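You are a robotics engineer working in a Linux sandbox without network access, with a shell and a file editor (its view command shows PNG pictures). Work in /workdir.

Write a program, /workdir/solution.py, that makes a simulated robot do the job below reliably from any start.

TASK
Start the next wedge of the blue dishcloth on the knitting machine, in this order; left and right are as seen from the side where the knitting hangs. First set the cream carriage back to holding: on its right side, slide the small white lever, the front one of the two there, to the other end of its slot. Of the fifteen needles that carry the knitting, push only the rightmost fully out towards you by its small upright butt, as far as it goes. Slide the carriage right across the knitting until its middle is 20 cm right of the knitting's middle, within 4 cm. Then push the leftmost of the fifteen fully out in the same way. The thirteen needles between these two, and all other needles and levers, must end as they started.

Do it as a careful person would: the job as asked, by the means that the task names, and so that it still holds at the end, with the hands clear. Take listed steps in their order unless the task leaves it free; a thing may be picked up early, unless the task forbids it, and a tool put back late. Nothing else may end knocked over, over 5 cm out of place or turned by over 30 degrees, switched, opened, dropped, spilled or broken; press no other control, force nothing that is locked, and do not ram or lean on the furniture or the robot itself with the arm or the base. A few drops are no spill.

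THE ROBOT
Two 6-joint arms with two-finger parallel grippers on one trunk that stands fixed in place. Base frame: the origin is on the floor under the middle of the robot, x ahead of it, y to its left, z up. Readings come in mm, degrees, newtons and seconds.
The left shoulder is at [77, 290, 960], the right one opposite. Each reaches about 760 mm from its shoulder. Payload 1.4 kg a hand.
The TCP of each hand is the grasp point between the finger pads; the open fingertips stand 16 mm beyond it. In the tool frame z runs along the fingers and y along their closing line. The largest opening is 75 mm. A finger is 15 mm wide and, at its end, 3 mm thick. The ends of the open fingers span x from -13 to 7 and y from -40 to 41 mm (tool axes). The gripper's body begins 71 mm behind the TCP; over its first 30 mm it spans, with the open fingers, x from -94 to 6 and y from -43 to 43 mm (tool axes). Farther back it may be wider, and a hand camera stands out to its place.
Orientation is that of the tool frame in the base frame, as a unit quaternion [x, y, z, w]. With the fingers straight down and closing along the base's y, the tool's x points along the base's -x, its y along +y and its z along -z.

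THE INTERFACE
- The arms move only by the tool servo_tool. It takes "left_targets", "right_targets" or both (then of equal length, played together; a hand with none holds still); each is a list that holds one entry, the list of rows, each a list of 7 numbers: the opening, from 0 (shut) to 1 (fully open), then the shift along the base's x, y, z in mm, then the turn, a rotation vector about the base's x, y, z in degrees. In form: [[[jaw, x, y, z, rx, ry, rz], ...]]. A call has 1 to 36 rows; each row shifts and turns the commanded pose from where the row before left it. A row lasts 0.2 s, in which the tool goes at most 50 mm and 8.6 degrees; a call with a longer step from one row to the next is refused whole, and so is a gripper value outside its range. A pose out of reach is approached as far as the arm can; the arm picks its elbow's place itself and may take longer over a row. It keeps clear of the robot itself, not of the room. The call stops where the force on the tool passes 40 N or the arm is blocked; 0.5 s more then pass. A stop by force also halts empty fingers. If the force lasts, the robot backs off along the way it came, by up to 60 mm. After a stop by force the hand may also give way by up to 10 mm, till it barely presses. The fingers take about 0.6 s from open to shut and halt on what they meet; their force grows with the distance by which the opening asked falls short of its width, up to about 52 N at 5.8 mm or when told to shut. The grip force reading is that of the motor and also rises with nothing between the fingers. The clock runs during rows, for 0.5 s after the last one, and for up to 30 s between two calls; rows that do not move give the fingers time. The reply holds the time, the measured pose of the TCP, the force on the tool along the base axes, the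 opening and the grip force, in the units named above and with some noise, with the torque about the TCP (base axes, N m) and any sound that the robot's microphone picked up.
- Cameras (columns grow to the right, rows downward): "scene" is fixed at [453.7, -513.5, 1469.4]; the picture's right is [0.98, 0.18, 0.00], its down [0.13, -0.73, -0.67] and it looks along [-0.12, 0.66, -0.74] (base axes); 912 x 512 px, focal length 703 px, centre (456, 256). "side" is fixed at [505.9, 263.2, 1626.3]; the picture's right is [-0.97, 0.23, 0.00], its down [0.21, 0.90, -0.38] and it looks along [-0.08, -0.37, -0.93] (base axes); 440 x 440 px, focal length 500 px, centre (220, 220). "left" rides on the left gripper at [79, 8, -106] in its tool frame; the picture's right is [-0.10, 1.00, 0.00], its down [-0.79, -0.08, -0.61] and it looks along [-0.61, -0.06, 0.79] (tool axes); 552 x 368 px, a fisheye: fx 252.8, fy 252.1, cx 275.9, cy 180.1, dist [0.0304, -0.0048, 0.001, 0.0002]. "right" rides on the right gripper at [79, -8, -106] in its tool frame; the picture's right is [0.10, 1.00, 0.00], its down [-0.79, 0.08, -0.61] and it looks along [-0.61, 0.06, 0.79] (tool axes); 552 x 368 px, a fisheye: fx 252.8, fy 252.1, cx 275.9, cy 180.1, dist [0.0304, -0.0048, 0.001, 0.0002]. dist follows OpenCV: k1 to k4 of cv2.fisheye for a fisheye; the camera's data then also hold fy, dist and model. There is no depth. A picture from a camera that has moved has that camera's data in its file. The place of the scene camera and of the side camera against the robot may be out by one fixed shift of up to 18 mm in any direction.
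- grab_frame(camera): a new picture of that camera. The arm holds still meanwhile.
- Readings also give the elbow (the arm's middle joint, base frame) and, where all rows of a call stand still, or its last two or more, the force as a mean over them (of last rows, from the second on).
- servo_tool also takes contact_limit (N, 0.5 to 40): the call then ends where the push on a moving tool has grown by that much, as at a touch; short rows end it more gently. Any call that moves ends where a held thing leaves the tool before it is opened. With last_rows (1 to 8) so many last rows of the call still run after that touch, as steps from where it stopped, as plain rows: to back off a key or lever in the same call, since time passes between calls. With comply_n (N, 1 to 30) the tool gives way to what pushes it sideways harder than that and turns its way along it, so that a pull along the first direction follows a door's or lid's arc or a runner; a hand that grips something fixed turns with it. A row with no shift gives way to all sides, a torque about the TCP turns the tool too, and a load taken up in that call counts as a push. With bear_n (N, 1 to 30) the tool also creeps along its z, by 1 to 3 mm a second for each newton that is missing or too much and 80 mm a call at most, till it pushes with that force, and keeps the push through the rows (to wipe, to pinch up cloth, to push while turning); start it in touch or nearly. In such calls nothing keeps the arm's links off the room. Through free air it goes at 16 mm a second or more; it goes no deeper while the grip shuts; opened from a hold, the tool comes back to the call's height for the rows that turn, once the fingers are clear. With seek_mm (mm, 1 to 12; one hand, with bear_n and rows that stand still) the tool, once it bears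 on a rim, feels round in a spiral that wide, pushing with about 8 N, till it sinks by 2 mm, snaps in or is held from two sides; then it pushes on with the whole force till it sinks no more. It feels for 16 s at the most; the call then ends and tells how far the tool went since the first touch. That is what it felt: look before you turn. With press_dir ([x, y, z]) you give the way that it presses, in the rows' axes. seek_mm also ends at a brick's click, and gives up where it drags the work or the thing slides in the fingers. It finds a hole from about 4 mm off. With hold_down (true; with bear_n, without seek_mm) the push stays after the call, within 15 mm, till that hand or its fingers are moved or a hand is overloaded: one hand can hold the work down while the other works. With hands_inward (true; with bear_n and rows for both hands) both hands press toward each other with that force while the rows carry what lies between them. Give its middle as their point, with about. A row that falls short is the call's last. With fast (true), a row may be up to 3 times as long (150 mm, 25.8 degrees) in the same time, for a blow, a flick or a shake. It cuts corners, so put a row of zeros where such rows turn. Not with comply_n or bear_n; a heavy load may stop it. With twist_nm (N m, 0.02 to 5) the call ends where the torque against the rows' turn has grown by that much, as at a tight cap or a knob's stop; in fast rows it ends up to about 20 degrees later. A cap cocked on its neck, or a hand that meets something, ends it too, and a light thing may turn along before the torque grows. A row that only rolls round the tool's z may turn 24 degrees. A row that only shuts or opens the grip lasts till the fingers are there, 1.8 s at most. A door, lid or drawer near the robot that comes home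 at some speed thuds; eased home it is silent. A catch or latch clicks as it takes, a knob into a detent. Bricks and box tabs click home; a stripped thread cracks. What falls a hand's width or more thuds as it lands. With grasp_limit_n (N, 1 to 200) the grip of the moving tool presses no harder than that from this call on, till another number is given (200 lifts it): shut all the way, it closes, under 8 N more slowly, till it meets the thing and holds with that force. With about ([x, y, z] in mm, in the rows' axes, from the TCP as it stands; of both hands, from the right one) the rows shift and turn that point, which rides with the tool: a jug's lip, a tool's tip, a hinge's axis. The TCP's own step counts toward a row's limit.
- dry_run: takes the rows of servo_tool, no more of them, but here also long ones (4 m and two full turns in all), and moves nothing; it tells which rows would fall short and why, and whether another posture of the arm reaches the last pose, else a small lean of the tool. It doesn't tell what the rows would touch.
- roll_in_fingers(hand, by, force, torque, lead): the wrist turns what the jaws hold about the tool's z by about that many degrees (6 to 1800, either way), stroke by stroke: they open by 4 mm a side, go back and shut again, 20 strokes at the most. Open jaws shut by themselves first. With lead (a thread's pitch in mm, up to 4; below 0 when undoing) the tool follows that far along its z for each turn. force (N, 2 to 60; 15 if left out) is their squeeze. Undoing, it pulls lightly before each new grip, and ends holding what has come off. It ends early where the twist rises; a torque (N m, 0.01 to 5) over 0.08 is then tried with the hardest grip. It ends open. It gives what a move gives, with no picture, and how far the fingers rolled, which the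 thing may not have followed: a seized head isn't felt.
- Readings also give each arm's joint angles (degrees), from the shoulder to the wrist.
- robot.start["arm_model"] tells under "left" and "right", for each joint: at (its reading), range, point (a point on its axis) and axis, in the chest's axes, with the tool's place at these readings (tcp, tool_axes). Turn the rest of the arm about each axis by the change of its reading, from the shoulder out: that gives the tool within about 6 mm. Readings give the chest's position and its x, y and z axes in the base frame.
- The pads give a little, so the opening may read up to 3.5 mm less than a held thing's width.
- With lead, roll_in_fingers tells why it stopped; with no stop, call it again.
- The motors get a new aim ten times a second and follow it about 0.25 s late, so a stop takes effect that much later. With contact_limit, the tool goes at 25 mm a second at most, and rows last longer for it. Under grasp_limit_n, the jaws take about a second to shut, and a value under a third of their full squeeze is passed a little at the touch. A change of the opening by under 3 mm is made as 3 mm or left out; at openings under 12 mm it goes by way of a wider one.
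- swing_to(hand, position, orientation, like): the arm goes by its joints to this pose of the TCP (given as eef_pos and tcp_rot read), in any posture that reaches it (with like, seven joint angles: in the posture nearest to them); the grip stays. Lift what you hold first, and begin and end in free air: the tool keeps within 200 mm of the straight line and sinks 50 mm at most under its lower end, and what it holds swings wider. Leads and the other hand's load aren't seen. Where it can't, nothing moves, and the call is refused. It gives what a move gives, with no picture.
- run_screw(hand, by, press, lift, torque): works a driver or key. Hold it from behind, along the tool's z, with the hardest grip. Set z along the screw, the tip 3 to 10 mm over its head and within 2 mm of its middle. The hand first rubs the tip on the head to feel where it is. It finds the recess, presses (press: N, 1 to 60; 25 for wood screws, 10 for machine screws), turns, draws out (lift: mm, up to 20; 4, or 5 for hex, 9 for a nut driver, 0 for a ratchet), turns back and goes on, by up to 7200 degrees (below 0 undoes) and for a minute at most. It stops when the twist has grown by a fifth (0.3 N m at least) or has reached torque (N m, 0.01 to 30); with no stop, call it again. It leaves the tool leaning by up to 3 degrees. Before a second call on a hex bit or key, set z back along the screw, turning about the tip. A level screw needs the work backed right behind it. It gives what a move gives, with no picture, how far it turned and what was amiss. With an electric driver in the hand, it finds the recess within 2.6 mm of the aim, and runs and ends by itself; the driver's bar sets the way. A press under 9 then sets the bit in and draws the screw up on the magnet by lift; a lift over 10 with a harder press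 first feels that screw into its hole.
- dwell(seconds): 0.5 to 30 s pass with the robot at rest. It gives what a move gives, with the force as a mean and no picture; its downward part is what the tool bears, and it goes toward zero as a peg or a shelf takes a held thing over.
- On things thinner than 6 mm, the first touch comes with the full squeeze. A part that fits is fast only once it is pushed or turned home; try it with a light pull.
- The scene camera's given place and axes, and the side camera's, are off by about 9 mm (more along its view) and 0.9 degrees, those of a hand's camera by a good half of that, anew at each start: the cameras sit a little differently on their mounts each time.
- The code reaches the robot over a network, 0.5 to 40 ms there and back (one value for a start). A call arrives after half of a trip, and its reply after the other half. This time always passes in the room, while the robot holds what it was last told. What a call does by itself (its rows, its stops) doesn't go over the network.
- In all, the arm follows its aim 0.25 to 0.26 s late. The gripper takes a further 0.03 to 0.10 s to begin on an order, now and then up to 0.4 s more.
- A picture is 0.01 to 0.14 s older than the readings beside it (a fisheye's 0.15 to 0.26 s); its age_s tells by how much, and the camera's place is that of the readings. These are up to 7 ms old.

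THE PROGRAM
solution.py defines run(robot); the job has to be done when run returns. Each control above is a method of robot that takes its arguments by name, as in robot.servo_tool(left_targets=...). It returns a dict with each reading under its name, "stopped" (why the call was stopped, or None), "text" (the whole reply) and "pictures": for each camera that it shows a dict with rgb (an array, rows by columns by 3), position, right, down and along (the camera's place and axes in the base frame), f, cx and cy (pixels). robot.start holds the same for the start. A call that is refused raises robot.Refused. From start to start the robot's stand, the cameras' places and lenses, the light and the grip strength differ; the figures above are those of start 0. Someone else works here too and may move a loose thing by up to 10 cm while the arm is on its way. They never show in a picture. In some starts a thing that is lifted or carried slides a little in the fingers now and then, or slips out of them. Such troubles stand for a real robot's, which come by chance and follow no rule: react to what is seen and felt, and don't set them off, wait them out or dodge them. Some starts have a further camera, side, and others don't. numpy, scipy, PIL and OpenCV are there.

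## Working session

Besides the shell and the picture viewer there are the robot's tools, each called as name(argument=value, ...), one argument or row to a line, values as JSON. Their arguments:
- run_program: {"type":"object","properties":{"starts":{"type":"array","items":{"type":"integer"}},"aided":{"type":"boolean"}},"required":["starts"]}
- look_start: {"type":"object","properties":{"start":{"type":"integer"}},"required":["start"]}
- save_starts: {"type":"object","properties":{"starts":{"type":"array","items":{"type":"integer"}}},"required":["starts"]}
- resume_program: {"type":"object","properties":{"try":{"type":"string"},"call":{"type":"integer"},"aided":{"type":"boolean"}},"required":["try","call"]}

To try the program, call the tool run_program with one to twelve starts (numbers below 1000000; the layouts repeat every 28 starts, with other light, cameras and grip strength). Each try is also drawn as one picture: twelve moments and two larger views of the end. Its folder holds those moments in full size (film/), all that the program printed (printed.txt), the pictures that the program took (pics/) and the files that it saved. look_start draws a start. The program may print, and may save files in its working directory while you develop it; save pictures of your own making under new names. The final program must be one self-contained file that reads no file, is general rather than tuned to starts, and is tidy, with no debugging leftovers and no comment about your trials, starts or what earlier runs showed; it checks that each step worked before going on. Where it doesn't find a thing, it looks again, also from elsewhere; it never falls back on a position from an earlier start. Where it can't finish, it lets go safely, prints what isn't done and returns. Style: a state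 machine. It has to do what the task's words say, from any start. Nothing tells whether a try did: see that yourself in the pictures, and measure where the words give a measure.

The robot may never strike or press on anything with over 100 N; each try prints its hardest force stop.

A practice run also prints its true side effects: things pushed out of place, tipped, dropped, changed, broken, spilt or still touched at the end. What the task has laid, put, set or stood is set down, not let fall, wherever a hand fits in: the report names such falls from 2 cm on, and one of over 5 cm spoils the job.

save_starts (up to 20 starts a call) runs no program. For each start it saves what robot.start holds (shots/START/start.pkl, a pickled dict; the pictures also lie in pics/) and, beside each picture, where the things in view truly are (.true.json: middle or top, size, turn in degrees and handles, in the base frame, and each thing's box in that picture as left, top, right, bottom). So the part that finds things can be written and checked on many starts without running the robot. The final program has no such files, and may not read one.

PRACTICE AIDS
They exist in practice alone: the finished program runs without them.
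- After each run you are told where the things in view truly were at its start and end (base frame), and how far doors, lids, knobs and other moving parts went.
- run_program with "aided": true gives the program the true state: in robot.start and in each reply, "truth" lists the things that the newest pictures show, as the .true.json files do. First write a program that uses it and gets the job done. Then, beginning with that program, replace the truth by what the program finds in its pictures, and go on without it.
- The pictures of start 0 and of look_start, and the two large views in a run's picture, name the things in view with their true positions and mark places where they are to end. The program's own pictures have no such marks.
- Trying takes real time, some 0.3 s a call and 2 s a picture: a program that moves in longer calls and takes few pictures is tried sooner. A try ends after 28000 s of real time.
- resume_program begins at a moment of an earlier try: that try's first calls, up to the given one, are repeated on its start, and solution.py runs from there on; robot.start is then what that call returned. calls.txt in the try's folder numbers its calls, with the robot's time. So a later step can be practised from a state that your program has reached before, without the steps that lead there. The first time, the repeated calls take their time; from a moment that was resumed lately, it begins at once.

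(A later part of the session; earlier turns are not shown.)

View /workdir/runs/018_start7/film.png

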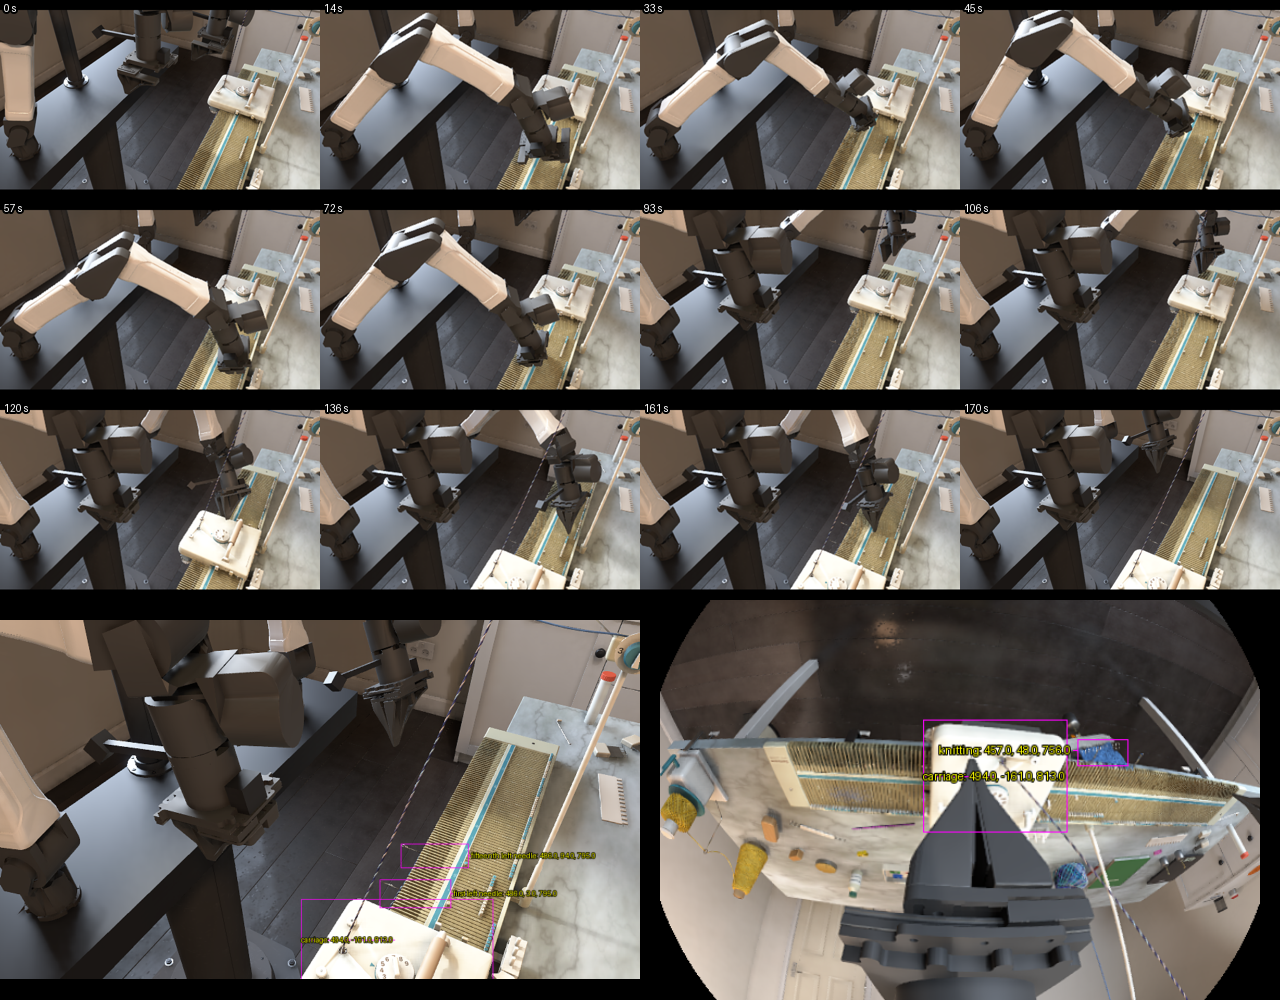

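```bash
cd /workdir; cat mk.sh; wc -l src/*; cat src/a_head.py src/d_arm.py
```

```text
cd /workdir; cat src/a_head.py src/b_vision.py src/c_things.py src/d_arm.py src/e_job.py > solution.py
if [ "$1" != final ]; then cat src/z_debug.py >> solution.py; fi
python -m py_compile solution.py
   54 src/a_head.py
  232 src/b_vision.py
   77 src/c_things.py
  185 src/d_arm.py
  230 src/e_job.py
   42 src/z_debug.py
  820 total
"""Starts the next wedge on the knitting machine: hold lever, right needle, carriage, left needle.

All work is done with shut fingers and steered by the hand cameras. The needle bed is the ruler: its
slots and its teal strip give a camera's pose, and the outline of the fingers gives the fingertip.

Machine frame (mm): the origin is on the bed, under the butt of the rightmost working needle;
x points to the back, y to the left, z up.
Finger frame: the tool's axes, with the origin at the corner of the fingertip that the camera sees.
"""
from enum import Enum

import cv2
import numpy as np
from scipy import ndimage
from scipy.optimize import least_squares
from scipy.spatial.transform import Rotation

# The make of the machine.
PITCH = 6.5
NEEDLES = 15
STRIP_X, STRIP_Z = -56.7, 1.3
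BUTT_RADIUS, BUTT_HEIGHT = 2.65, 7.4
BUTT_OUT_X = -47.5
BUTT_CONTRAST = 0.125
LEVER_FRONT_X, LEVER_BACK_X = -59.0, -46.0
LEVER_HALF, LEVER_Z = np.array([4.5, 2.2, 7.5]), 24.0
LEVER_STANDS_OUT = 12.5
CARRIAGE_HALF = 91.0

# The make of the hand.
FINGERTIP = np.array([7.0, 0.0, 16.0])
FINGER_DEPTHS, FINGER_WIDTHS = [0.0, 27.0, 62.0], [1.64, 6.35, 20.8]
FINGER_BREADTH, FINGER_FLARE = 17.3, 0.67
HALF_OPEN = 37.5
TOUCH_HEIGHT = 5.0


class Trouble(Exception):
    """A step can't be carried on."""


def turn(vector):
    return Rotation.from_rotvec(np.array(vector, float), degrees=True).as_matrix()


def turn_vector(matrix):
    return Rotation.from_matrix(matrix).as_rotvec(degrees=True)


def grid(xs, ys, z):
    """Points of a level plane: y runs down the rows, x along them."""
    return np.stack(np.broadcast_arrays(xs[None, :], ys[:, None], z), -1)


# ------------------------------------------------------------------------------------------- moving

def attitude(forward, leftward, roll):
    """Fingers down, rolled about their length, then tipped to point forward and to the left."""
    return turn([leftward, 0, 0]) @ turn([0, -forward, 0]) @ turn([0, 0, roll]) @ np.diag([-1.0, 1.0, -1.0])


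class Chain:
    """The kinematics of one arm, for the joints that can turn."""

    def __init__(self, start, side):
        model = start["arm_model"][side]
        chest, origin = np.array(start["chest axes"]).T, np.array(start["chest position"])
        self.used = [index for index, (low, high) in enumerate(model["range"]) if high > low]
        self.zero, self.limits = np.array(model["at"])[self.used], np.array(model["range"])[self.used]
        self.points = np.array(model["point"])[self.used] @ chest.T + origin
        axes = np.array(model["axis"])[self.used] @ chest.T
        self.axes = axes / np.linalg.norm(axes, axis=1)[:, None]
        self.tcp = chest @ model["tcp"] + origin
        self.tool = Rotation.from_matrix(chest @ np.array(model["tool_axes"]).T).as_matrix()

    def forward(self, joints):
        """The TCP's position and rotation, and a point and the axis of each joint."""
        rotation, shift, points, axes = np.eye(3), np.zeros(3), [], []
        for point, axis, angle in zip(self.points, self.axes, np.radians(joints - self.zero)):
            points.append(rotation @ point + shift)
            axes.append(rotation @ axis)
            rotation = rotation @ cv2.Rodrigues(axis * angle)[0]
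            shift = points[-1] - rotation @ point
        return rotation @ self.tcp + shift, rotation @ self.tool, np.array(points), np.array(axes)

    def inverse(self, position, rotation, joints):
        """The joint angles for a pose; near a joint's limit the rotation gives way."""
        low, high = self.limits[:, 0] + 2.5, self.limits[:, 1] - 2.5
        for _ in range(40):
            tcp, tool, points, axes = self.forward(joints)
            error = np.r_[position - tcp, 60 * cv2.Rodrigues(rotation @ tool.T)[0].ravel()]
            jacobian = np.vstack([np.cross(axes, tcp - points).T, 60 * axes.T])
            push = jacobian.T @ error
            jacobian[:, ((joints <= low) & (push < 0)) | ((joints >= high) & (push > 0))] = 0
            step = np.degrees(np.linalg.solve(jacobian.T @ jacobian + 9 * np.eye(len(joints)), jacobian.T @ error))
            joints = np.clip(joints + step / max(1, abs(step).max() / 15), low, high)
            if abs(step).max() < 0.002:
                break
        return joints


class Arm:
    """One arm with its hand camera. Poses are those of the fingertip, in the machine frame.

    The joints stick, so each is commanded ahead by its friction, in the direction that it turns.
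    What the readings get wrong is taken from the pictures, as an offset and a twist.
    """

    FRICTION = np.array([0.22, 0.8, 0.5, 0.3, 0.35, 0.3])

    def __init__(self, robot, side):
        self.robot, self.side = robot, side
        self.chain = Chain(robot.start, side)
        self.offset, self.twist, self.sag = np.zeros(3), np.eye(3), np.zeros(3)
        self.mount, self.view = None, None
        self.jaw = min(1.0, robot.start[side + "_width"] / (2 * HALF_OPEN))
        self.note(robot.start)
        self.goal = self.aim = self.joints

    def note(self, reply):
        self.reply = reply
        self.tcp = np.array(reply[self.side + "_eef_pos"])
        self.tool = Rotation.from_quat(reply[self.side + "_tcp_rot"]).as_matrix()
        self.joints = self.chain.inverse(self.tcp, self.tool, np.array(reply[self.side + "_joint angles"])[self.chain.used])

    @property
    def tip(self):
        return self.tcp + self.tool @ FINGERTIP + self.offset

    @property
    def rotation(self):
        return self.twist @ self.tool

    @property
    def shut(self):
        return self.reply[self.side + "_width"] < 3

    def play(self, aims):
        """Commands these joint angles, a row each, and lets the arm come to rest."""
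        poses = [self.chain.forward(aim)[:2] for aim in [self.aim, *aims, aims[-1], aims[-1]]]
        rows = [[self.jaw, *(b[0] - a[0]), *turn_vector(b[1] @ a[1].T)] for a, b in zip(poses, poses[1:])]
        for first in range(0, len(rows), 36):
            targets = {self.side + "_targets": [np.array(rows[first:first + 36]).tolist()]}
            self.note(self.robot.servo_tool(**targets))
            if self.reply["stopped"]:
                self.goal = self.aim = self.joints
                raise Trouble(f"the {self.side} hand was stopped: {self.reply['stopped']}")
        self.aim = aims[-1]

    def move(self, rotation, *tips, stride=20.0):
        """Commands straight lines through these places, `stride` mm a row."""
        tool = self.twist.T @ rotation
        joints, lead, aims = self.goal, self.aim - self.goal, []
        for tip in tips:
            tcp_from, tool_from = self.chain.forward(joints)[:2]
            shift = np.asarray(tip, float) - self.offset - self.sag - tool @ FINGERTIP - tcp_from
            swing = turn_vector(tool @ tool_from.T)
            count = int(max(np.linalg.norm(shift) / stride, np.linalg.norm(swing) / 4.5)) + 1
            for share in np.arange(1, count + 1) / count:
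                before = joints
                joints = self.chain.inverse(tcp_from + share * shift, turn(share * swing) @ tool_from, before)
                lead = np.clip(lead + 4 * (joints - before), -self.FRICTION, self.FRICTION)
                aims.append(joints + lead)
            if np.linalg.norm(self.chain.forward(joints)[0] - tcp_from - shift) > 3:
                raise Trouble(f"the {self.side} hand can't reach its place")
        self.goal = joints
        self.play(aims)

    def stroke(self, rotation, tip, run_up):
        """Comes slowly to a place along `run_up` and learns by how much the arm misses it that way."""
        self.move(rotation, np.subtract(tip, run_up), stride=8)
        self.move(rotation, tip, stride=3)
        self.sag = np.clip(self.sag + 0.8 * (self.tip - tip), -12, 12)

    def set_jaw(self, jaw):
        self.jaw = jaw
        self.play([self.aim] * 3)

    def snap(self):
        """A new picture, with the camera's pose as far as it is known."""
        picture = self.robot.grab_frame(camera=self.side)["pictures"][self.side]
        if self.mount is None:
            axes = Rotation.from_matrix([picture["right"], picture["down"], picture["along"]]).as_matrix()
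            self.mount = axes @ self.tool, (np.array(picture["position"]) - self.tcp) @ self.tool - FINGERTIP
        axes, position = self.mount
        mask = self.mount if self.shut else None
        return View(picture, axes @ self.rotation.T, self.tip + self.rotation @ position, mask)

    def trust(self, view):
        """Corrects the readings by a view whose pose is known."""
        axes, position = self.mount
        rotation = view.axes.T @ axes
        self.offset = self.offset + view.position - rotation @ position - self.tip
        self.twist, self.view = rotation @ self.tool.T, view

    def look(self, tilt_doubt=1.0):
        """Takes a picture and places the hand by the bed in it, to the nearest pitch. False if that fails."""
        self.view, before = self.snap(), self.tip[1]
        fitted = fit_bed(self.view, before, tilt_doubt) or fit_bed(self.view, self.view.position[1], tilt_doubt)
        if fitted is None:
            return False
        self.trust(fitted)
        self.trust(fitted.moved([0, PITCH * round((before - self.tip[1]) / PITCH), 0, 0, 0, 0]))
        return True

    def sight(self, doubt=4.0, tilt_doubt=1.0):
        """Places the hand by the bed and by the row of butts; its y may have been `doubt` mm off."""
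        before, reach = self.tip[1], int(3 * doubt / PITCH) + 1
        if not self.look(tilt_doubt):
            return False
        drifts = {shift: self.tip[1] - before + shift * PITCH for shift in range(-reach, reach + 1)}
        counted = count_slots(self.view, {shift: (drift / doubt) ** 2 / 4 for shift, drift in drifts.items()})
        if counted:
            self.trust(counted)
        return counted is not None

    def gauge(self, rotation, places):
        """Finds the fingertip in the hand's camera, from pictures against changing backgrounds."""
        pictures = {0.0: [], 1.0: []}
        for jaw in (1.0, 0.0, 1.0, 0.0):
            self.set_jaw(jaw)
            for place in places:
                self.move(rotation, place)
                self.look(3.0)
                pictures[jaw].append(self.view.picture)
            places = places[::-1]
            mount = None if jaw else fit_mount(View(self.view.picture, *self.mount), pictures[0.0], pictures[1.0])
            if mount is not None:
                self.mount = mount
                self.trust(self.view)
                return
        raise Trouble(f"the {self.side} camera doesn't make out its fingers")

    def let_go(self, *steps):
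        """Takes the load off the fingers where they are, then goes on by these steps from there."""
        here = self.tip
        self.move(self.rotation, here, *(here + step for step in steps), stride=8)
```

```bash
cd /workdir; cat src/e_job.py src/z_debug.py
```

```text
# ------------------------------------------------------------------------------------------ the job

UPRIGHT = attitude(10, 0, 0)
AT_NEEDLE = {"right": attitude(26, 9, -75), "left": attitude(26, -9, 75)}
AT_LEVER = attitude(35, 34, -48)
AT_CARRIAGE = attitude(28, -42, 30)
END_SLOT = {"right": 0, "left": NEEDLES - 1}
INWARD = {"right": 1, "left": -1}
CARRIAGE_GOAL = (NEEDLES - 1) * PITCH / 2 - 200
OVERLAP = 1.4       # how far the finger's edge reaches past the middle of the end butt
PUSH_LAG = 12       # how far the soft arm trails its command while it pushes the carriage
STRADDLE_JAW, STRADDLE_HEIGHT = 0.35, 27.0
TRIES = 4


class State(Enum):
    FIND_MACHINE = "find the knitting machine"
    BRING_RIGHT_HAND = "bring the right hand to the bed"
    SET_LEVER = "set the right hold lever"
    PUSH_RIGHT_NEEDLE = "push out the rightmost needle"
    BRING_LEFT_HAND = "bring the left hand to the carriage"
    SLIDE_CARRIAGE = "slide the carriage across"
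    PUSH_LEFT_NEEDLE = "push out the leftmost needle"
    CHECK_ROW = "check the row of needles"
    DONE = "done"


def by_end_butt(arm, x, inward, z):
    """A place by the butt at this hand's end of the row, `inward` mm towards the row's middle."""
    return np.array([x, END_SLOT[arm.side] * PITCH + INWARD[arm.side] * inward, z], float)


def see_butts(arm, slots):
    """The x of these slots' butts, from as many places as it takes."""
    places = np.full(len(slots), np.nan)
    for vantage in ((0, 30, 45), (5, 50, 40), (-25, -10, 45), (-5, 12, 55), (-15, -20, 35)):
        arm.move(AT_NEEDLE[arm.side], by_end_butt(arm, *vantage))
        if arm.sight(10.0, 3.0):
            places = np.where(np.isnan(places), butt_places(arm.view, slots), places)
            if not np.isnan(places).any():
                return places
    raise Trouble("the needles' butts were not all found")


def land_behind_butt(arm, butt):
    """Sets the fingertip on the bed behind the end butt, clear of its neighbour. False if it won't."""
    rotation, run_up = AT_NEEDLE[arm.side], [0, 5 * INWARD[arm.side], -18]
    for height in (24, 17):
        arm.stroke(rotation, by_end_butt(arm, butt + 8, OVERLAP, height), run_up)
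        if not arm.sight():
            return False
    spot = by_end_butt(arm, butt + 8, OVERLAP, TOUCH_HEIGHT)
    for _ in range(6):
        arm.stroke(rotation, spot, run_up)
        if not arm.sight():
            return False
        if np.all(abs(arm.tip - spot) < [2.8, 1.0, 2.5]):
            return True
    return False


def push_needle(arm):
    """Pushes the needle at this hand's end of the row by its butt, till it is seen to be fully out."""
    for _ in range(4):
        butt, = see_butts(arm, [END_SLOT[arm.side]])
        if butt < BUTT_OUT_X + 1.5:
            return
        if land_behind_butt(arm, butt):
            path = [(butt, OVERLAP, 1), (butt - 12, OVERLAP, 0), (BUTT_OUT_X - 12, OVERLAP + 4, 0)]
            for place in path:
                arm.move(AT_NEEDLE[arm.side], by_end_butt(arm, *place), stride=3)
                arm.look()
        arm.let_go([1, 0, 25])
    raise Trouble(f"the {arm.side} needle was not seen to be out")


class Job:
    """Each state does a step, checks it and returns the next state. A state can be run again."""

    def __init__(self, robot):
        self.left, self.right = Arm(robot, "left"), Arm(robot, "right")
        self.at_work, self.carriage_y = None, None

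    def see_carriage(self, arm, rotation, outward, vantages):
        """Looks from one place after the other; yields the y of the carriage's side wherever it is seen."""
        for vantage in vantages:
            arm.move(rotation, vantage)
            side = find_carriage(arm.view, outward) if arm.look(3.0) else None
            if side is not None:
                self.carriage_y = side - outward * CARRIAGE_HALF
                yield side

    def see_lever(self):
        side = self.carriage_y - CARRIAGE_HALF
        vantages = [-75, side - 50, 52], [-70, side - 65, 58], [-85, side - 42, 60]
        for side in self.see_carriage(self.right, AT_LEVER, -1, vantages):
            lever = find_lever(self.right.view, side)
            if lever is not None:
                return lever
        raise Trouble("the hold lever was not found")

    def see_left_side(self):
        """The y of the carriage's left side; near the goal it is measured against the row of butts."""
        arm, side = self.left, self.carriage_y + CARRIAGE_HALF
        arm.jaw = 0.0
        vantages = [-70, side + 65, 65], [-60, side + 85, 70], [-80, side + 50, 75], [-80, side - 10, 100]
        for side in self.see_carriage(arm, AT_CARRIAGE, 1, vantages):
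            before = arm.tip[1]
            if self.carriage_y > CARRIAGE_GOAL + 50 or arm.sight(10.0):
                self.carriage_y += arm.tip[1] - before
                return self.carriage_y + CARRIAGE_HALF
        raise Trouble("the carriage's left side was not found")

    def push_carriage(self, side):
        """Straddles the carriage's left top edge: one finger rests on the top while the other pushes."""
        arm, height = self.left, STRADDLE_HEIGHT
        arm.jaw = STRADDLE_JAW
        arm.stroke(AT_CARRIAGE, [-112, side + 30, height + 14], [0, -12, -12])
        arm.move(AT_CARRIAGE, [-112, side, height + 2], stride=5)
        end = CARRIAGE_GOAL + CARRIAGE_HALF - PUSH_LAG
        for y in np.linspace(side - 20, end, int((side - end) / 110) + 2):
            arm.move(AT_CARRIAGE, [-118, y, STRADDLE_HEIGHT - 10], stride=8)
            if abs(arm.tip[2] - height) > 9:
                break
            height, self.carriage_y = arm.tip[2], arm.tip[1] - CARRIAGE_HALF
        arm.let_go([0, 12, 12], [0, self.carriage_y + CARRIAGE_HALF + 30 - arm.tip[1], 20])

    def find_machine(self):
        arm = self.right
        self.left.move(UPRIGHT, [260, 400, 1000])
        for place in ([400, -70, 930], [400, -170, 950], [360, 10, 980], [330, -70, 1000]):
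            arm.move(AT_NEEDLE["right"], place)
            view = find_bed(arm.snap())
            view = view and fit_bed(view, view.position[1] - 30, 5.0)
            view = view and count_slots(view, dict.fromkeys(range(-50, 51), 0.0))
            if view:
                arm.trust(view)
                return State.BRING_RIGHT_HAND
        raise Trouble("the needle bed and its row of butts were not seen")

    def bring_right_hand(self):
        arm = self.at_work = self.right
        arm.gauge(AT_NEEDLE["right"], [[-38, -25, 62], [-28, -10, 52]])
        see_butts(arm, [0])
        return State.SET_LEVER

    def set_lever(self):
        arm = self.right
        if next(self.see_carriage(arm, AT_LEVER, -1, ([-75, y, 80] for y in (60, 120, 180, 10))), None) is None:
            raise Trouble("the carriage's right side was not found")
        for _ in range(4):
            x, y, _ = self.see_lever()
            if x > (LEVER_FRONT_X + 3 * LEVER_BACK_X) / 4:
                arm.move(AT_LEVER, [-75, y - 80, 72])
                return State.PUSH_RIGHT_NEEDLE
            arm.move(AT_LEVER, [x - 25, y - 20, LEVER_Z + 6], stride=8)
            for aside in (-6, 1.5):
                arm.stroke(AT_LEVER, [x - 15, y + aside, LEVER_Z + 2], [8, 6, 0])
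            arm.move(AT_LEVER, [x - 5, y + 1.5, LEVER_Z + 2], [x + 5, y + 2.5, LEVER_Z + 8],
                     [LEVER_BACK_X + 6, y + 3.5, LEVER_Z + 10], stride=3)
            arm.let_go([-4, -2, 0], [-12, -15, 8])
        raise Trouble("the hold lever was not seen to go over")

    def push_right_needle(self):
        push_needle(self.right)
        self.clear_hand()
        return State.BRING_LEFT_HAND

    def bring_left_hand(self):
        arm, side = self.left, self.carriage_y + CARRIAGE_HALF
        if arm.view is None:
            arm.offset = self.right.offset
        self.at_work = arm
        arm.move(AT_CARRIAGE, [-190, side + 85, 150])
        side = next(self.see_carriage(arm, AT_CARRIAGE, 1, ([-110, side + y, 100] for y in (75, 40, 130))), None)
        if side is None:
            raise Trouble("the carriage's left side was not found")
        arm.gauge(AT_CARRIAGE, [[-100, side + 80, 80], [-85, side + 65, 62]])
        return State.SLIDE_CARRIAGE

    def slide_carriage(self):
        for _ in range(4):
            side = self.see_left_side()
            if self.carriage_y < CARRIAGE_GOAL - 35:
                raise Trouble("the carriage stands too far to the right")
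            if self.carriage_y < CARRIAGE_GOAL + 20:
                return State.PUSH_LEFT_NEEDLE
            self.push_carriage(side)
        raise Trouble("the carriage was not seen to get to its place")

    def push_left_needle(self):
        push_needle(self.left)
        return State.CHECK_ROW

    def check_row(self):
        wanted = np.r_[BUTT_OUT_X, np.zeros(NEEDLES - 2), BUTT_OUT_X]
        wrong = np.flatnonzero(abs(see_butts(self.left, range(NEEDLES)) - wanted) > 2.5)
        if len(wrong):
            raise Trouble(f"counted from the right, needles {(wrong + 1).tolist()} are out of place")
        return State.DONE

    def clear_hand(self):
        """Takes the working hand up and back, out of the way of the carriage and the yarn."""
        arm = self.at_work
        if arm is self.right:
            arm.move(arm.rotation, [arm.tip[0], arm.tip[1], 75], [-60, -15, 80], [-200, -60, 130])
            arm.move(UPRIGHT, [-290, -230, 190])
        elif arm is self.left:
            arm.move(arm.rotation, [arm.tip[0], arm.tip[1], 75], [-220, arm.tip[1] + 110, 130])
        self.at_work = None


def run(robot):
    job, state, tries = Job(robot), State.FIND_MACHINE, 0
    try:
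        while state is not State.DONE and tries < TRIES:
            try:
                state, tries = getattr(job, state.name.lower())(), 0
            except (Trouble, robot.Refused) as trouble:
                print(f"Failed to {state.value}: {trouble}")
                tries += 1
                if job.at_work:
                    job.at_work.let_go([0, 0, max(0.0, 60 - job.at_work.tip[2])])
        job.clear_hand()
    except (Trouble, robot.Refused) as trouble:
        print("The hand could not be taken clear:", trouble)
    left_undone = list(State)[list(State).index(state):-1]
    print("Not done: " + "; ".join(step.value for step in left_undone) if left_undone else "The next wedge is started.")


# ---- development only
import pickle, traceback
np.set_printoptions(precision=1, suppress=True, linewidth=220)
LOG=[];LINES=[]
def log(*a): LINES.append(' '.join(str(x) for x in a))
def add(*a): LINES[-1]+=' '+' '.join(str(x) for x in a)
_move,_look,_sight,_run=Arm.move,Arm.look,Arm.sight,run
def _m(s,rotation,*tips,**kw):
    try:_move(s,rotation,*tips,**kw)
    finally: log(f'#{CALLS[0]}',s.side[0],'to',np.array(tips[-1],float),'miss',s.tip-tips[-1],'sag',s.sag,'F',np.array(s.reply[s.side+'_wrist_force']).round().astype(int))
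def _l(s,*a,**kw):
    b=s.tip;v=_look(s,*a,**kw)
    add('| look',s.tip if v else 'FAILED','jump',s.tip-b)
    LOG.append(dict(call=CALLS[0],side=s.side,ok=v,pic=s.view.picture,axes=s.view.axes,position=s.view.position,mount=s.mount,mask=s.view.mount,tip=s.tip,rot=s.rotation))
    return v
def _s(s,*a,**kw):
    r=_sight(s,*a,**kw);d=s.tip[1]-LOG[-1]['tip'][1]
    LOG[-1].update(position=s.view.position,tip=s.tip)
    if not r or abs(d)>1: add('sight',r or 'UNDECIDED',round(d,1))
    return r
Arm.move,Arm.look,Arm.sight=_m,_l,_s
def _wrap(name):
    f=globals()[name]
    def g(*a,**kw):
        r=f(*a,**kw)
        if name=='land_behind_butt': log('LANDED',r,a[0].side,a[0].tip-by_end_butt(a[0],0,0,0))
        elif name=='fit_mount': log('MOUNT',r and (r[1],round(np.linalg.norm(r[1]),1)))
        else: log(name.upper(),r if r is None else np.round(r,1))
        return r
    globals()[name]=g
for _n in 'find_lever find_carriage butt_places land_behind_butt fit_mount'.split(): _wrap(_n)
CALLS=[0]
class _R:
    def __init__(s,r): s.r=r;s.start=r.start;s.Refused=r.Refused
    def __getattr__(s,n):
        def f(**kw):
            CALLS[0]+=1;return getattr(s.r,n)(**kw)
        return f
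def run(robot):
    try:_run(_R(robot))
    except Exception: log(traceback.format_exc());print(traceback.format_exc())
    pickle.dump(LOG,open('looks.pkl','wb'));open('log.txt','w').write('\n'.join(' '.join(l.split()) for l in LINES)+'\n')
```

```bash
cd /workdir; cat src/b_vision.py src/c_things.py
```

```text
# ------------------------------------------------------------------------------------------- seeing

class View:
    """A fisheye picture with a pose of its camera; `axes` holds right, down and along as rows."""

    def __init__(self, picture, axes, position, mount=None):
        self.picture, self.axes, self.position, self.mount = picture, axes, position, mount
        self.rgb = picture["rgb"].astype(np.float32)

    def moved(self, step, about=None):
        about = self.position if about is None else about
        rotation = turn(step[3:])
        position = rotation @ (self.position - about) + about + step[:3]
        return View(self.picture, self.axes @ rotation.T, position, self.mount)

    def project(self, points):
        lens = self.picture
        local = (np.asarray(points, float) - self.position) @ self.axes.T
        radius = np.hypot(local[..., 0], local[..., 1]) + 1e-9
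        angle = np.arctan2(radius, local[..., 2])
        bent = angle * np.polyval([*lens["dist"][::-1], 1.0], angle ** 2)
        return local[..., :2] * (bent / radius)[..., None] * [lens["f"], lens["fy"]] + [lens["cx"], lens["cy"]]

    def sample(self, points):
        return read_pixels(self.rgb, self.project(points))

    def shows(self, points):
        """Which points are in the picture and not behind the shut fingers."""
        rows, columns = self.rgb.shape[:2]
        pixels = self.project(points)
        inside = np.all((pixels > 2) & (pixels < [columns - 3, rows - 3]), -1)
        inside &= np.linalg.norm(pixels - [columns / 2, rows / 2], axis=-1) < 0.47 * columns
        if self.mount is None:
            return inside
        axes, position = self.mount
        rays = (np.asarray(points, float) - self.position) @ self.axes.T @ axes
        hits = position + rays * (position[0] / np.maximum(-rays[..., :1], 1e-6))
        width = np.interp(-hits[..., 2], FINGER_DEPTHS + [63.0], FINGER_WIDTHS + [50.0])
        return inside & ((hits[..., 2] > 3) | (abs(hits[..., 1]) > width + 2))


def read_pixels(image, pixels):
    where = [pixels[..., 1], pixels[..., 0]]
    if image.ndim == 2:
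        return ndimage.map_coordinates(image, where, order=1, mode="nearest")
    return np.stack([read_pixels(image[..., channel], pixels) for channel in range(3)], -1)


def tealness(rgb):
    log = np.log(rgb + 10)
    return (log[..., 1] + log[..., 2]) / 2 - log[..., 0]


def paleness(rgb):
    """Low on the tan bed, higher on white and teal parts, whatever the shade."""
    log = np.log(rgb + 10)
    return log[..., 2] - (log[..., 0] + log[..., 1]) / 2


def finger_outline(half_gap):
    """Points of the fingers' outline, with a direction along it and one out of it."""
    outline = []
    for side in (-1, 1):
        for depth in np.r_[np.linspace(2.5, 25, 10), np.linspace(30, 58, 12)]:
            width, wider = np.interp([depth, depth + 1], FINGER_DEPTHS, FINGER_WIDTHS)
            outline.append([[0, side * (half_gap + width), -depth], [0, side * (wider - width), -1], [0, side, 0]])
        for depth in np.linspace(3, 42, 14) if half_gap else []:
            back = -FINGER_BREADTH - FINGER_FLARE * depth
            outline.append([[back, side * half_gap, -depth], [FINGER_FLARE, 0, 1], [0, -side, 0]])
    for y in [] if half_gap else np.linspace(-0.6, 0.6, 5):
        outline.append([[0, y, 0], [0, 1, 0], [0, 0, 1]])
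    return np.array(outline, float).transpose(1, 0, 2)


def fit_mount(view, shut_pictures, open_pictures):
    """The camera's pose in the finger frame, from a guess `view`; None if the outline doesn't fit."""
    greys = [np.max([p["rgb"].mean(2) for p in pictures], 0) for pictures in (shut_pictures, open_pictures)]
    outlines = [finger_outline(0), finger_outline(HALF_OPEN)]
    points, along, outward = np.concatenate(outlines, 1)
    count = outlines[0].shape[1]
    pixels = view.project(points)
    tangents = view.project(points + 0.1 * along) - pixels
    normals = tangents[:, ::-1] * [-1, 1] / np.linalg.norm(tangents, axis=1)[:, None]
    normals *= np.sign(((view.project(points + 0.1 * outward) - pixels) * normals).sum(1))[:, None]

    def across(images, pixels, offsets):
        spots = pixels[..., None, :] + normals[:, None] * np.asarray(offsets)[:, None]
        return np.concatenate([read_pixels(images[0], spots[..., :count, :, :]),
                               read_pixels(images[1], spots[..., count:, :, :])], -2)

    sideways = np.arange(-18, 18.1, 1.5)
    shifts = np.stack(np.meshgrid(sideways, sideways, np.arange(-30, 30.1, 2.5)), -1).reshape(-1, 3) @ view.axes
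    logs = [np.log(ndimage.gaussian_filter(grey, 1) + 10) for grey in greys]
    contrast = np.diff(across(logs, view.project(points - shifts[:, None]), [-3, 3]))
    step = np.r_[shifts[np.clip(contrast, -0.5, 0.5).sum((1, 2)).argmax()], 0, 0, 0]

    for reach in (4, 3, 2, 2):
        offsets = np.arange(-reach - 2, reach + 2.01, 0.25)
        pixels = view.moved(step).project(points)
        profiles = across(greys, pixels, offsets)
        slopes = ndimage.gaussian_filter1d(profiles, 2.5, axis=1, order=1)
        peaks = offsets[8 + (slopes / (profiles + 30))[:, 8:-8].argmax(1)]
        weights = np.clip(slopes, 0, None) ** 2 * (abs(offsets - peaks[:, None]) <= 2) + 1e-9
        edges = pixels + normals * (weights @ offsets / weights.sum(1))[:, None]
        clear = weights.max(1) > 1

        def misses(step):
            return ((view.moved(step).project(points) - edges) * normals).sum(1)

        def costs(step):
            return np.r_[np.arcsinh(misses(step) / 0.3) * clear, step[:3] / 8, step[3:] / 0.4]

        step = least_squares(costs, step, max_nfev=10).x
    good = clear & (abs(misses(step)) < 0.8)
    if min(good[:count].mean(), good[count:].mean()) < 0.7:
        return None
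    view = view.moved(step)
    return view.axes, view.position


def strip_ridge(rgb, half):
    """How much more teal each pixel is than those `half` columns to both sides of it."""
    teal = ndimage.uniform_filter1d(tealness(rgb), half | 1, axis=1)
    ridge = teal - np.maximum(np.roll(teal, half, 1), np.roll(teal, -half, 1))
    ridge[:, :half] = ridge[:, -half:] = 0
    return ridge


def find_bed(view):
    """From a view in the base frame, a rough one in the machine's, apart from its y; or None."""
    drop = 250.0
    xs, ys = np.arange(0, 520.0), np.arange(-130, 130.0, 0.5)
    plane = grid(xs, ys, -drop) + view.position
    rgb, shown = view.sample(plane), view.shows(plane)
    ridge = (np.clip(strip_ridge(rgb, 7), 0, 0.25) * shown)[::4]
    lines = []
    for slope in np.arange(-0.25, 0.251, 0.01):
        shifted = [np.roll(row, -round(slope * y)) for row, y in zip(ridge, ys[::4])]
        votes = np.mean(shifted, 0)
        lines.append((votes.max(), xs[votes.argmax()], slope))
    strength, x, slope = max(lines)
    if strength < 0.04:
        return None
    band = grid(x + np.arange(12, 40.0), ys, -drop) + view.position
    band[..., 0] += slope * ys[:, None]
    grey = np.log(view.sample(band).mean(2) + 10)
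    ripple = (grey - ndimage.gaussian_filter1d(grey, 8, axis=0)) * view.shows(band) * np.exp(-(ys / 40) ** 2)[:, None]
    periods = np.geomspace(3.8, 12, 120)
    power = abs(np.exp(2j * np.pi * ys / periods[:, None]) @ ripple).sum(1)
    scale = PITCH / periods[power.argmax()]
    position = np.array([STRIP_X - x * scale, view.position[1], drop * scale])
    return View(view.picture, view.axes, position, view.mount).moved([0, 0, 0, 0, 0, np.degrees(slope)])


def slot_phase(view, xs, ys):
    """The phase of the slots' ripple over a part of the bed, and where it can be trusted."""
    points = grid(xs, ys, 0.0)
    shown = view.shows(points).astype(float)
    grey = np.log(view.sample(points)[..., :2].mean(2) + 8)
    level = ndimage.gaussian_filter1d(grey * shown, 6, axis=0) / (ndimage.gaussian_filter1d(shown, 6, axis=0) + 1e-6)
    ripple = (level - grey) * shown

    def smooth(values):
        return ndimage.gaussian_filter(values, (10, 2.5), mode="constant")

    wave = smooth(ripple * np.exp(-2j * np.pi * ys / PITCH)[:, None])
    regular = abs(wave) > 0.35 * np.sqrt(smooth(ripple ** 2) * smooth(shown) + 1e-5)
    return points, wave, regular & (smooth(shown) > 0.6 * smooth(np.ones_like(shown))) & (shown > 0)


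def strip_points(view, ys, reach):
    """Points on the middle line of the teal strip, as they fall on its plane."""
    xs = STRIP_X + np.arange(-reach - 7, reach + 7.01, 0.25)
    plane = grid(xs, ys, STRIP_Z)
    rgb = view.sample(plane)
    ridge = strip_ridge(rgb, 26) * ndimage.minimum_filter1d(view.shows(plane), 45, axis=1)
    slopes = ndimage.gaussian_filter1d(rgb[..., 0], 2, axis=1, order=1)
    points = []
    for y, row, slope in zip(ys, ridge, slopes):
        middle = row.argmax()
        if row[middle] > 0.15:
            near, far = np.s_[middle - 24:middle - 5], np.s_[middle + 6:middle + 25]
            edges = [np.average(xs[part], weights=np.clip(sign * slope[part], 1e-3, None) ** 3)
                     for part, sign in ((near, -1), (far, 1))]
            points.append([np.mean(edges), y, STRIP_Z])
    return np.reshape(points, (-1, 3))


def plane_motion(view, points, about):
    """How the spots where pixels fall on a level plane move with the six motions of the camera."""
    rays = points - view.position
    moves = [np.broadcast_to(axis, points.shape) for axis in np.eye(3)]
    moves += [np.radians(np.cross(axis, points - about)) for axis in np.eye(3)]
    return np.stack([move - rays * (move[..., 2:] / rays[..., 2:]) for move in moves], -1)


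def fit_bed(view, y, tilt_doubt):
    """Fits the camera's pose to the slots and the strip around `y`, up to whole pitches; or None."""
    about, per_radian = np.array([-30.0, y, 0.0]), PITCH / (2 * np.pi)
    guess = view
    for stage in range(9):
        span, rough = min(110, 50 + 15 * stage), stage < 3
        points, wave, trusted = slot_phase(view, np.arange(-48, -4.0), y + np.arange(-span, span, 0.5))
        motion = plane_motion(view, points, about)[..., 1, :]
        if rough:
            pairs = (np.s_[:-8:4, ::3], np.s_[8::4, ::3]), (np.s_[::4, :-4:3], np.s_[::4, 4::3])
            terms = [((motion[b] - motion[a]) / 0.12, np.angle(wave[b] * wave[a].conj()) * per_radian / 0.12,
                      trusted[a] & trusted[b]) for a, b in pairs]
        else:
            part = np.s_[::8, ::4]
            mean = np.angle((wave / (abs(wave) + 1e-9))[trusted].sum())
            phase = np.angle(wave[part] * np.exp(-1j * mean)) + mean
            terms = [(motion[part] / 0.15, phase * per_radian / 0.15, trusted[part])]
        strip = strip_points(view, y + np.arange(-span - 20, span + 20, 4.0), 25 if stage < 2 else 5)
        noise = 1.0 if rough else 0.15
        matrix = np.vstack([m[use] for m, _, use in terms] + [plane_motion(view, strip, about)[:, 0] / noise])
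        wanted = np.concatenate([w[use] for _, w, use in terms] + [(STRIP_X - strip[:, 0]) / noise])
        if len(strip) < 8 or len(wanted) - len(strip) < 30:
            return None
        prior = np.r_[np.full(3, 0.01), np.full(3, 10 / tilt_doubt ** 2)]
        back = np.r_[0, 0, 0, turn_vector(guess.axes.T @ view.axes)]
        weights = np.ones(len(wanted))
        for _ in range(6):
            step = np.linalg.solve((matrix.T * weights) @ matrix + np.diag(prior),
                                   (matrix.T * weights) @ wanted + prior * back)
            misses = wanted - matrix @ step
            weights = 1 / (1 + (misses / 1.5) ** 2) ** 2
        view = view.moved(step, about)
    fits = abs(misses) < 2.5
    return view if min(fits[:-len(strip)].mean(), fits[-len(strip):].mean()) > 0.6 else None


def butt_map(view, slots):
    """How much each place along each slot looks like a butt; NaN where it is hidden."""
    xs = np.arange(-57.5, 13.01, 0.5)

    def looks(asides):
        lines = np.stack([grid(xs, slots * PITCH + aside, BUTT_HEIGHT / 2) for aside in asides])
        rgb = ndimage.uniform_filter1d(view.sample(lines).mean(0), 9, axis=1)
        shown = ndimage.minimum_filter1d(view.shows(lines).all(0), 9, axis=1)
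        return np.where(shown, [paleness(rgb), 0.6 * np.log(rgb[..., 2] + 10)], np.nan)

    here, bed = looks((-0.9, 0.0, 0.9))[..., 20:-20], looks((-2.2, 0.0, 2.2))
    bed[..., xs < -49] = np.nan
    return xs[20:-20], np.fmin(here - bed[..., :-40], here - bed[..., 40:]).min(0)


def count_slots(view, costs):
    """Shifts a fitted view by whole pitches so that the forward butts stand in slots 0 to 14.

    `costs` tells how unlikely each shift is. None if no shift stands out.
    """
    slots = np.arange(-max(costs), NEEDLES - min(costs))
    xs, butts = butt_map(view, slots)
    evidence = np.nan_to_num(np.clip((butts - BUTT_CONTRAST) / 0.05, -1, 1))
    at_work, anywhere = evidence[:, abs(xs) <= 2].max(1), evidence.max(1)
    scores = []
    for shift, cost in costs.items():
        first, last = max(costs) - shift, max(costs) - shift + NEEDLES - 1
        scores.append((anywhere[first] + at_work[first + 1:last].sum() + anywhere[last] - cost, shift))
    (second, _), (best, shift) = sorted(scores)[-2:]
    return view.moved([0, shift * PITCH, 0, 0, 0, 0]) if best > max(4, second + 0.5) else None


def butt_places(view, slots):
    """The x of each slot's forward butt, by the far edge of its top; NaN where none is seen."""
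    xs, butts = butt_map(view, np.asarray(slots))
    places = []
    for slot, row in zip(slots, np.nan_to_num(butts)):
        behind = xs[row.argmax()] + np.arange(-1.5, 8.01, 0.25)
        lines = grid(behind, slot * PITCH + np.array([-0.8, 0.0, 0.8]), BUTT_HEIGHT)
        rgb = view.sample(lines).mean(0)
        fall = -ndimage.gaussian_filter1d(paleness(rgb) + np.log(rgb[:, 2] + 10), 3, order=1, mode="nearest")
        seen = row.max() > BUTT_CONTRAST and view.shows(lines).all()
        places.append(behind[fall.argmax()] - BUTT_RADIUS if seen else np.nan)
    return np.array(places)


def find_carriage(view, outward):
    """The y of the carriage's side that faces `outward`, where the strip runs under it; or None."""
    ys = view.position[1] + outward * np.arange(-220, 80.0)
    lines = grid(STRIP_X + np.array([-7.0, -1.0, 1.0, 7.0]), ys, STRIP_Z)
    teal, shown = tealness(view.sample(lines)), view.shows(lines).all(1)
    strip = np.clip((teal[:, 1:3].mean(1) - teal[:, ::3].max(1)) / 0.1 - 1, -1, 1) * shown
    step = np.correlate(strip, np.r_[-np.ones(20), np.ones(20)] / 40, "same")
    return ys[step.argmax()] if step.max() > 0.75 else None


def find_lever(view, side):
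    """The middle of the white hold lever on the carriage's right side, which is at y = `side`; or None."""
    xs = np.arange(LEVER_FRONT_X - 6, LEVER_BACK_X + 6.1, 0.5)
    places = grid(xs, side - LEVER_STANDS_OUT + np.arange(-5, 5.1, 0.5), LEVER_Z)
    body = np.array([[x, 0, z] for x in (-0.6, 0, 0.6) for z in (-0.7, -0.35, 0, 0.35, 0.7)]) * LEVER_HALF
    spots = places[..., None, :] + body
    blue = ndimage.gaussian_filter(view.rgb[..., 2], 0.6)

    def level(points):
        return np.log(read_pixels(blue, view.project(points)) + 20)

    inside = level(spots)
    bed_side, carriage_side = (level(spots + [0, aside, 0]).mean(-1) for aside in (-7, 6))
    below = level(spots[..., ::5, :] + [-4, 0, -7]).mean(-1)
    beyond = level(spots[..., 4::5, :] + [6, 0, 5]).mean(-1)
    score = inside.mean(-1) - inside.std(-1) - (2 * bed_side + carriage_side + below + beyond) / 5
    score[~view.shows(spots).all(-1) | ~view.shows(places + [0, -7, 0])] = 0
    best = np.unravel_index(score.argmax(), score.shape)
    return places[best] if score[best] > 0.4 else None
```

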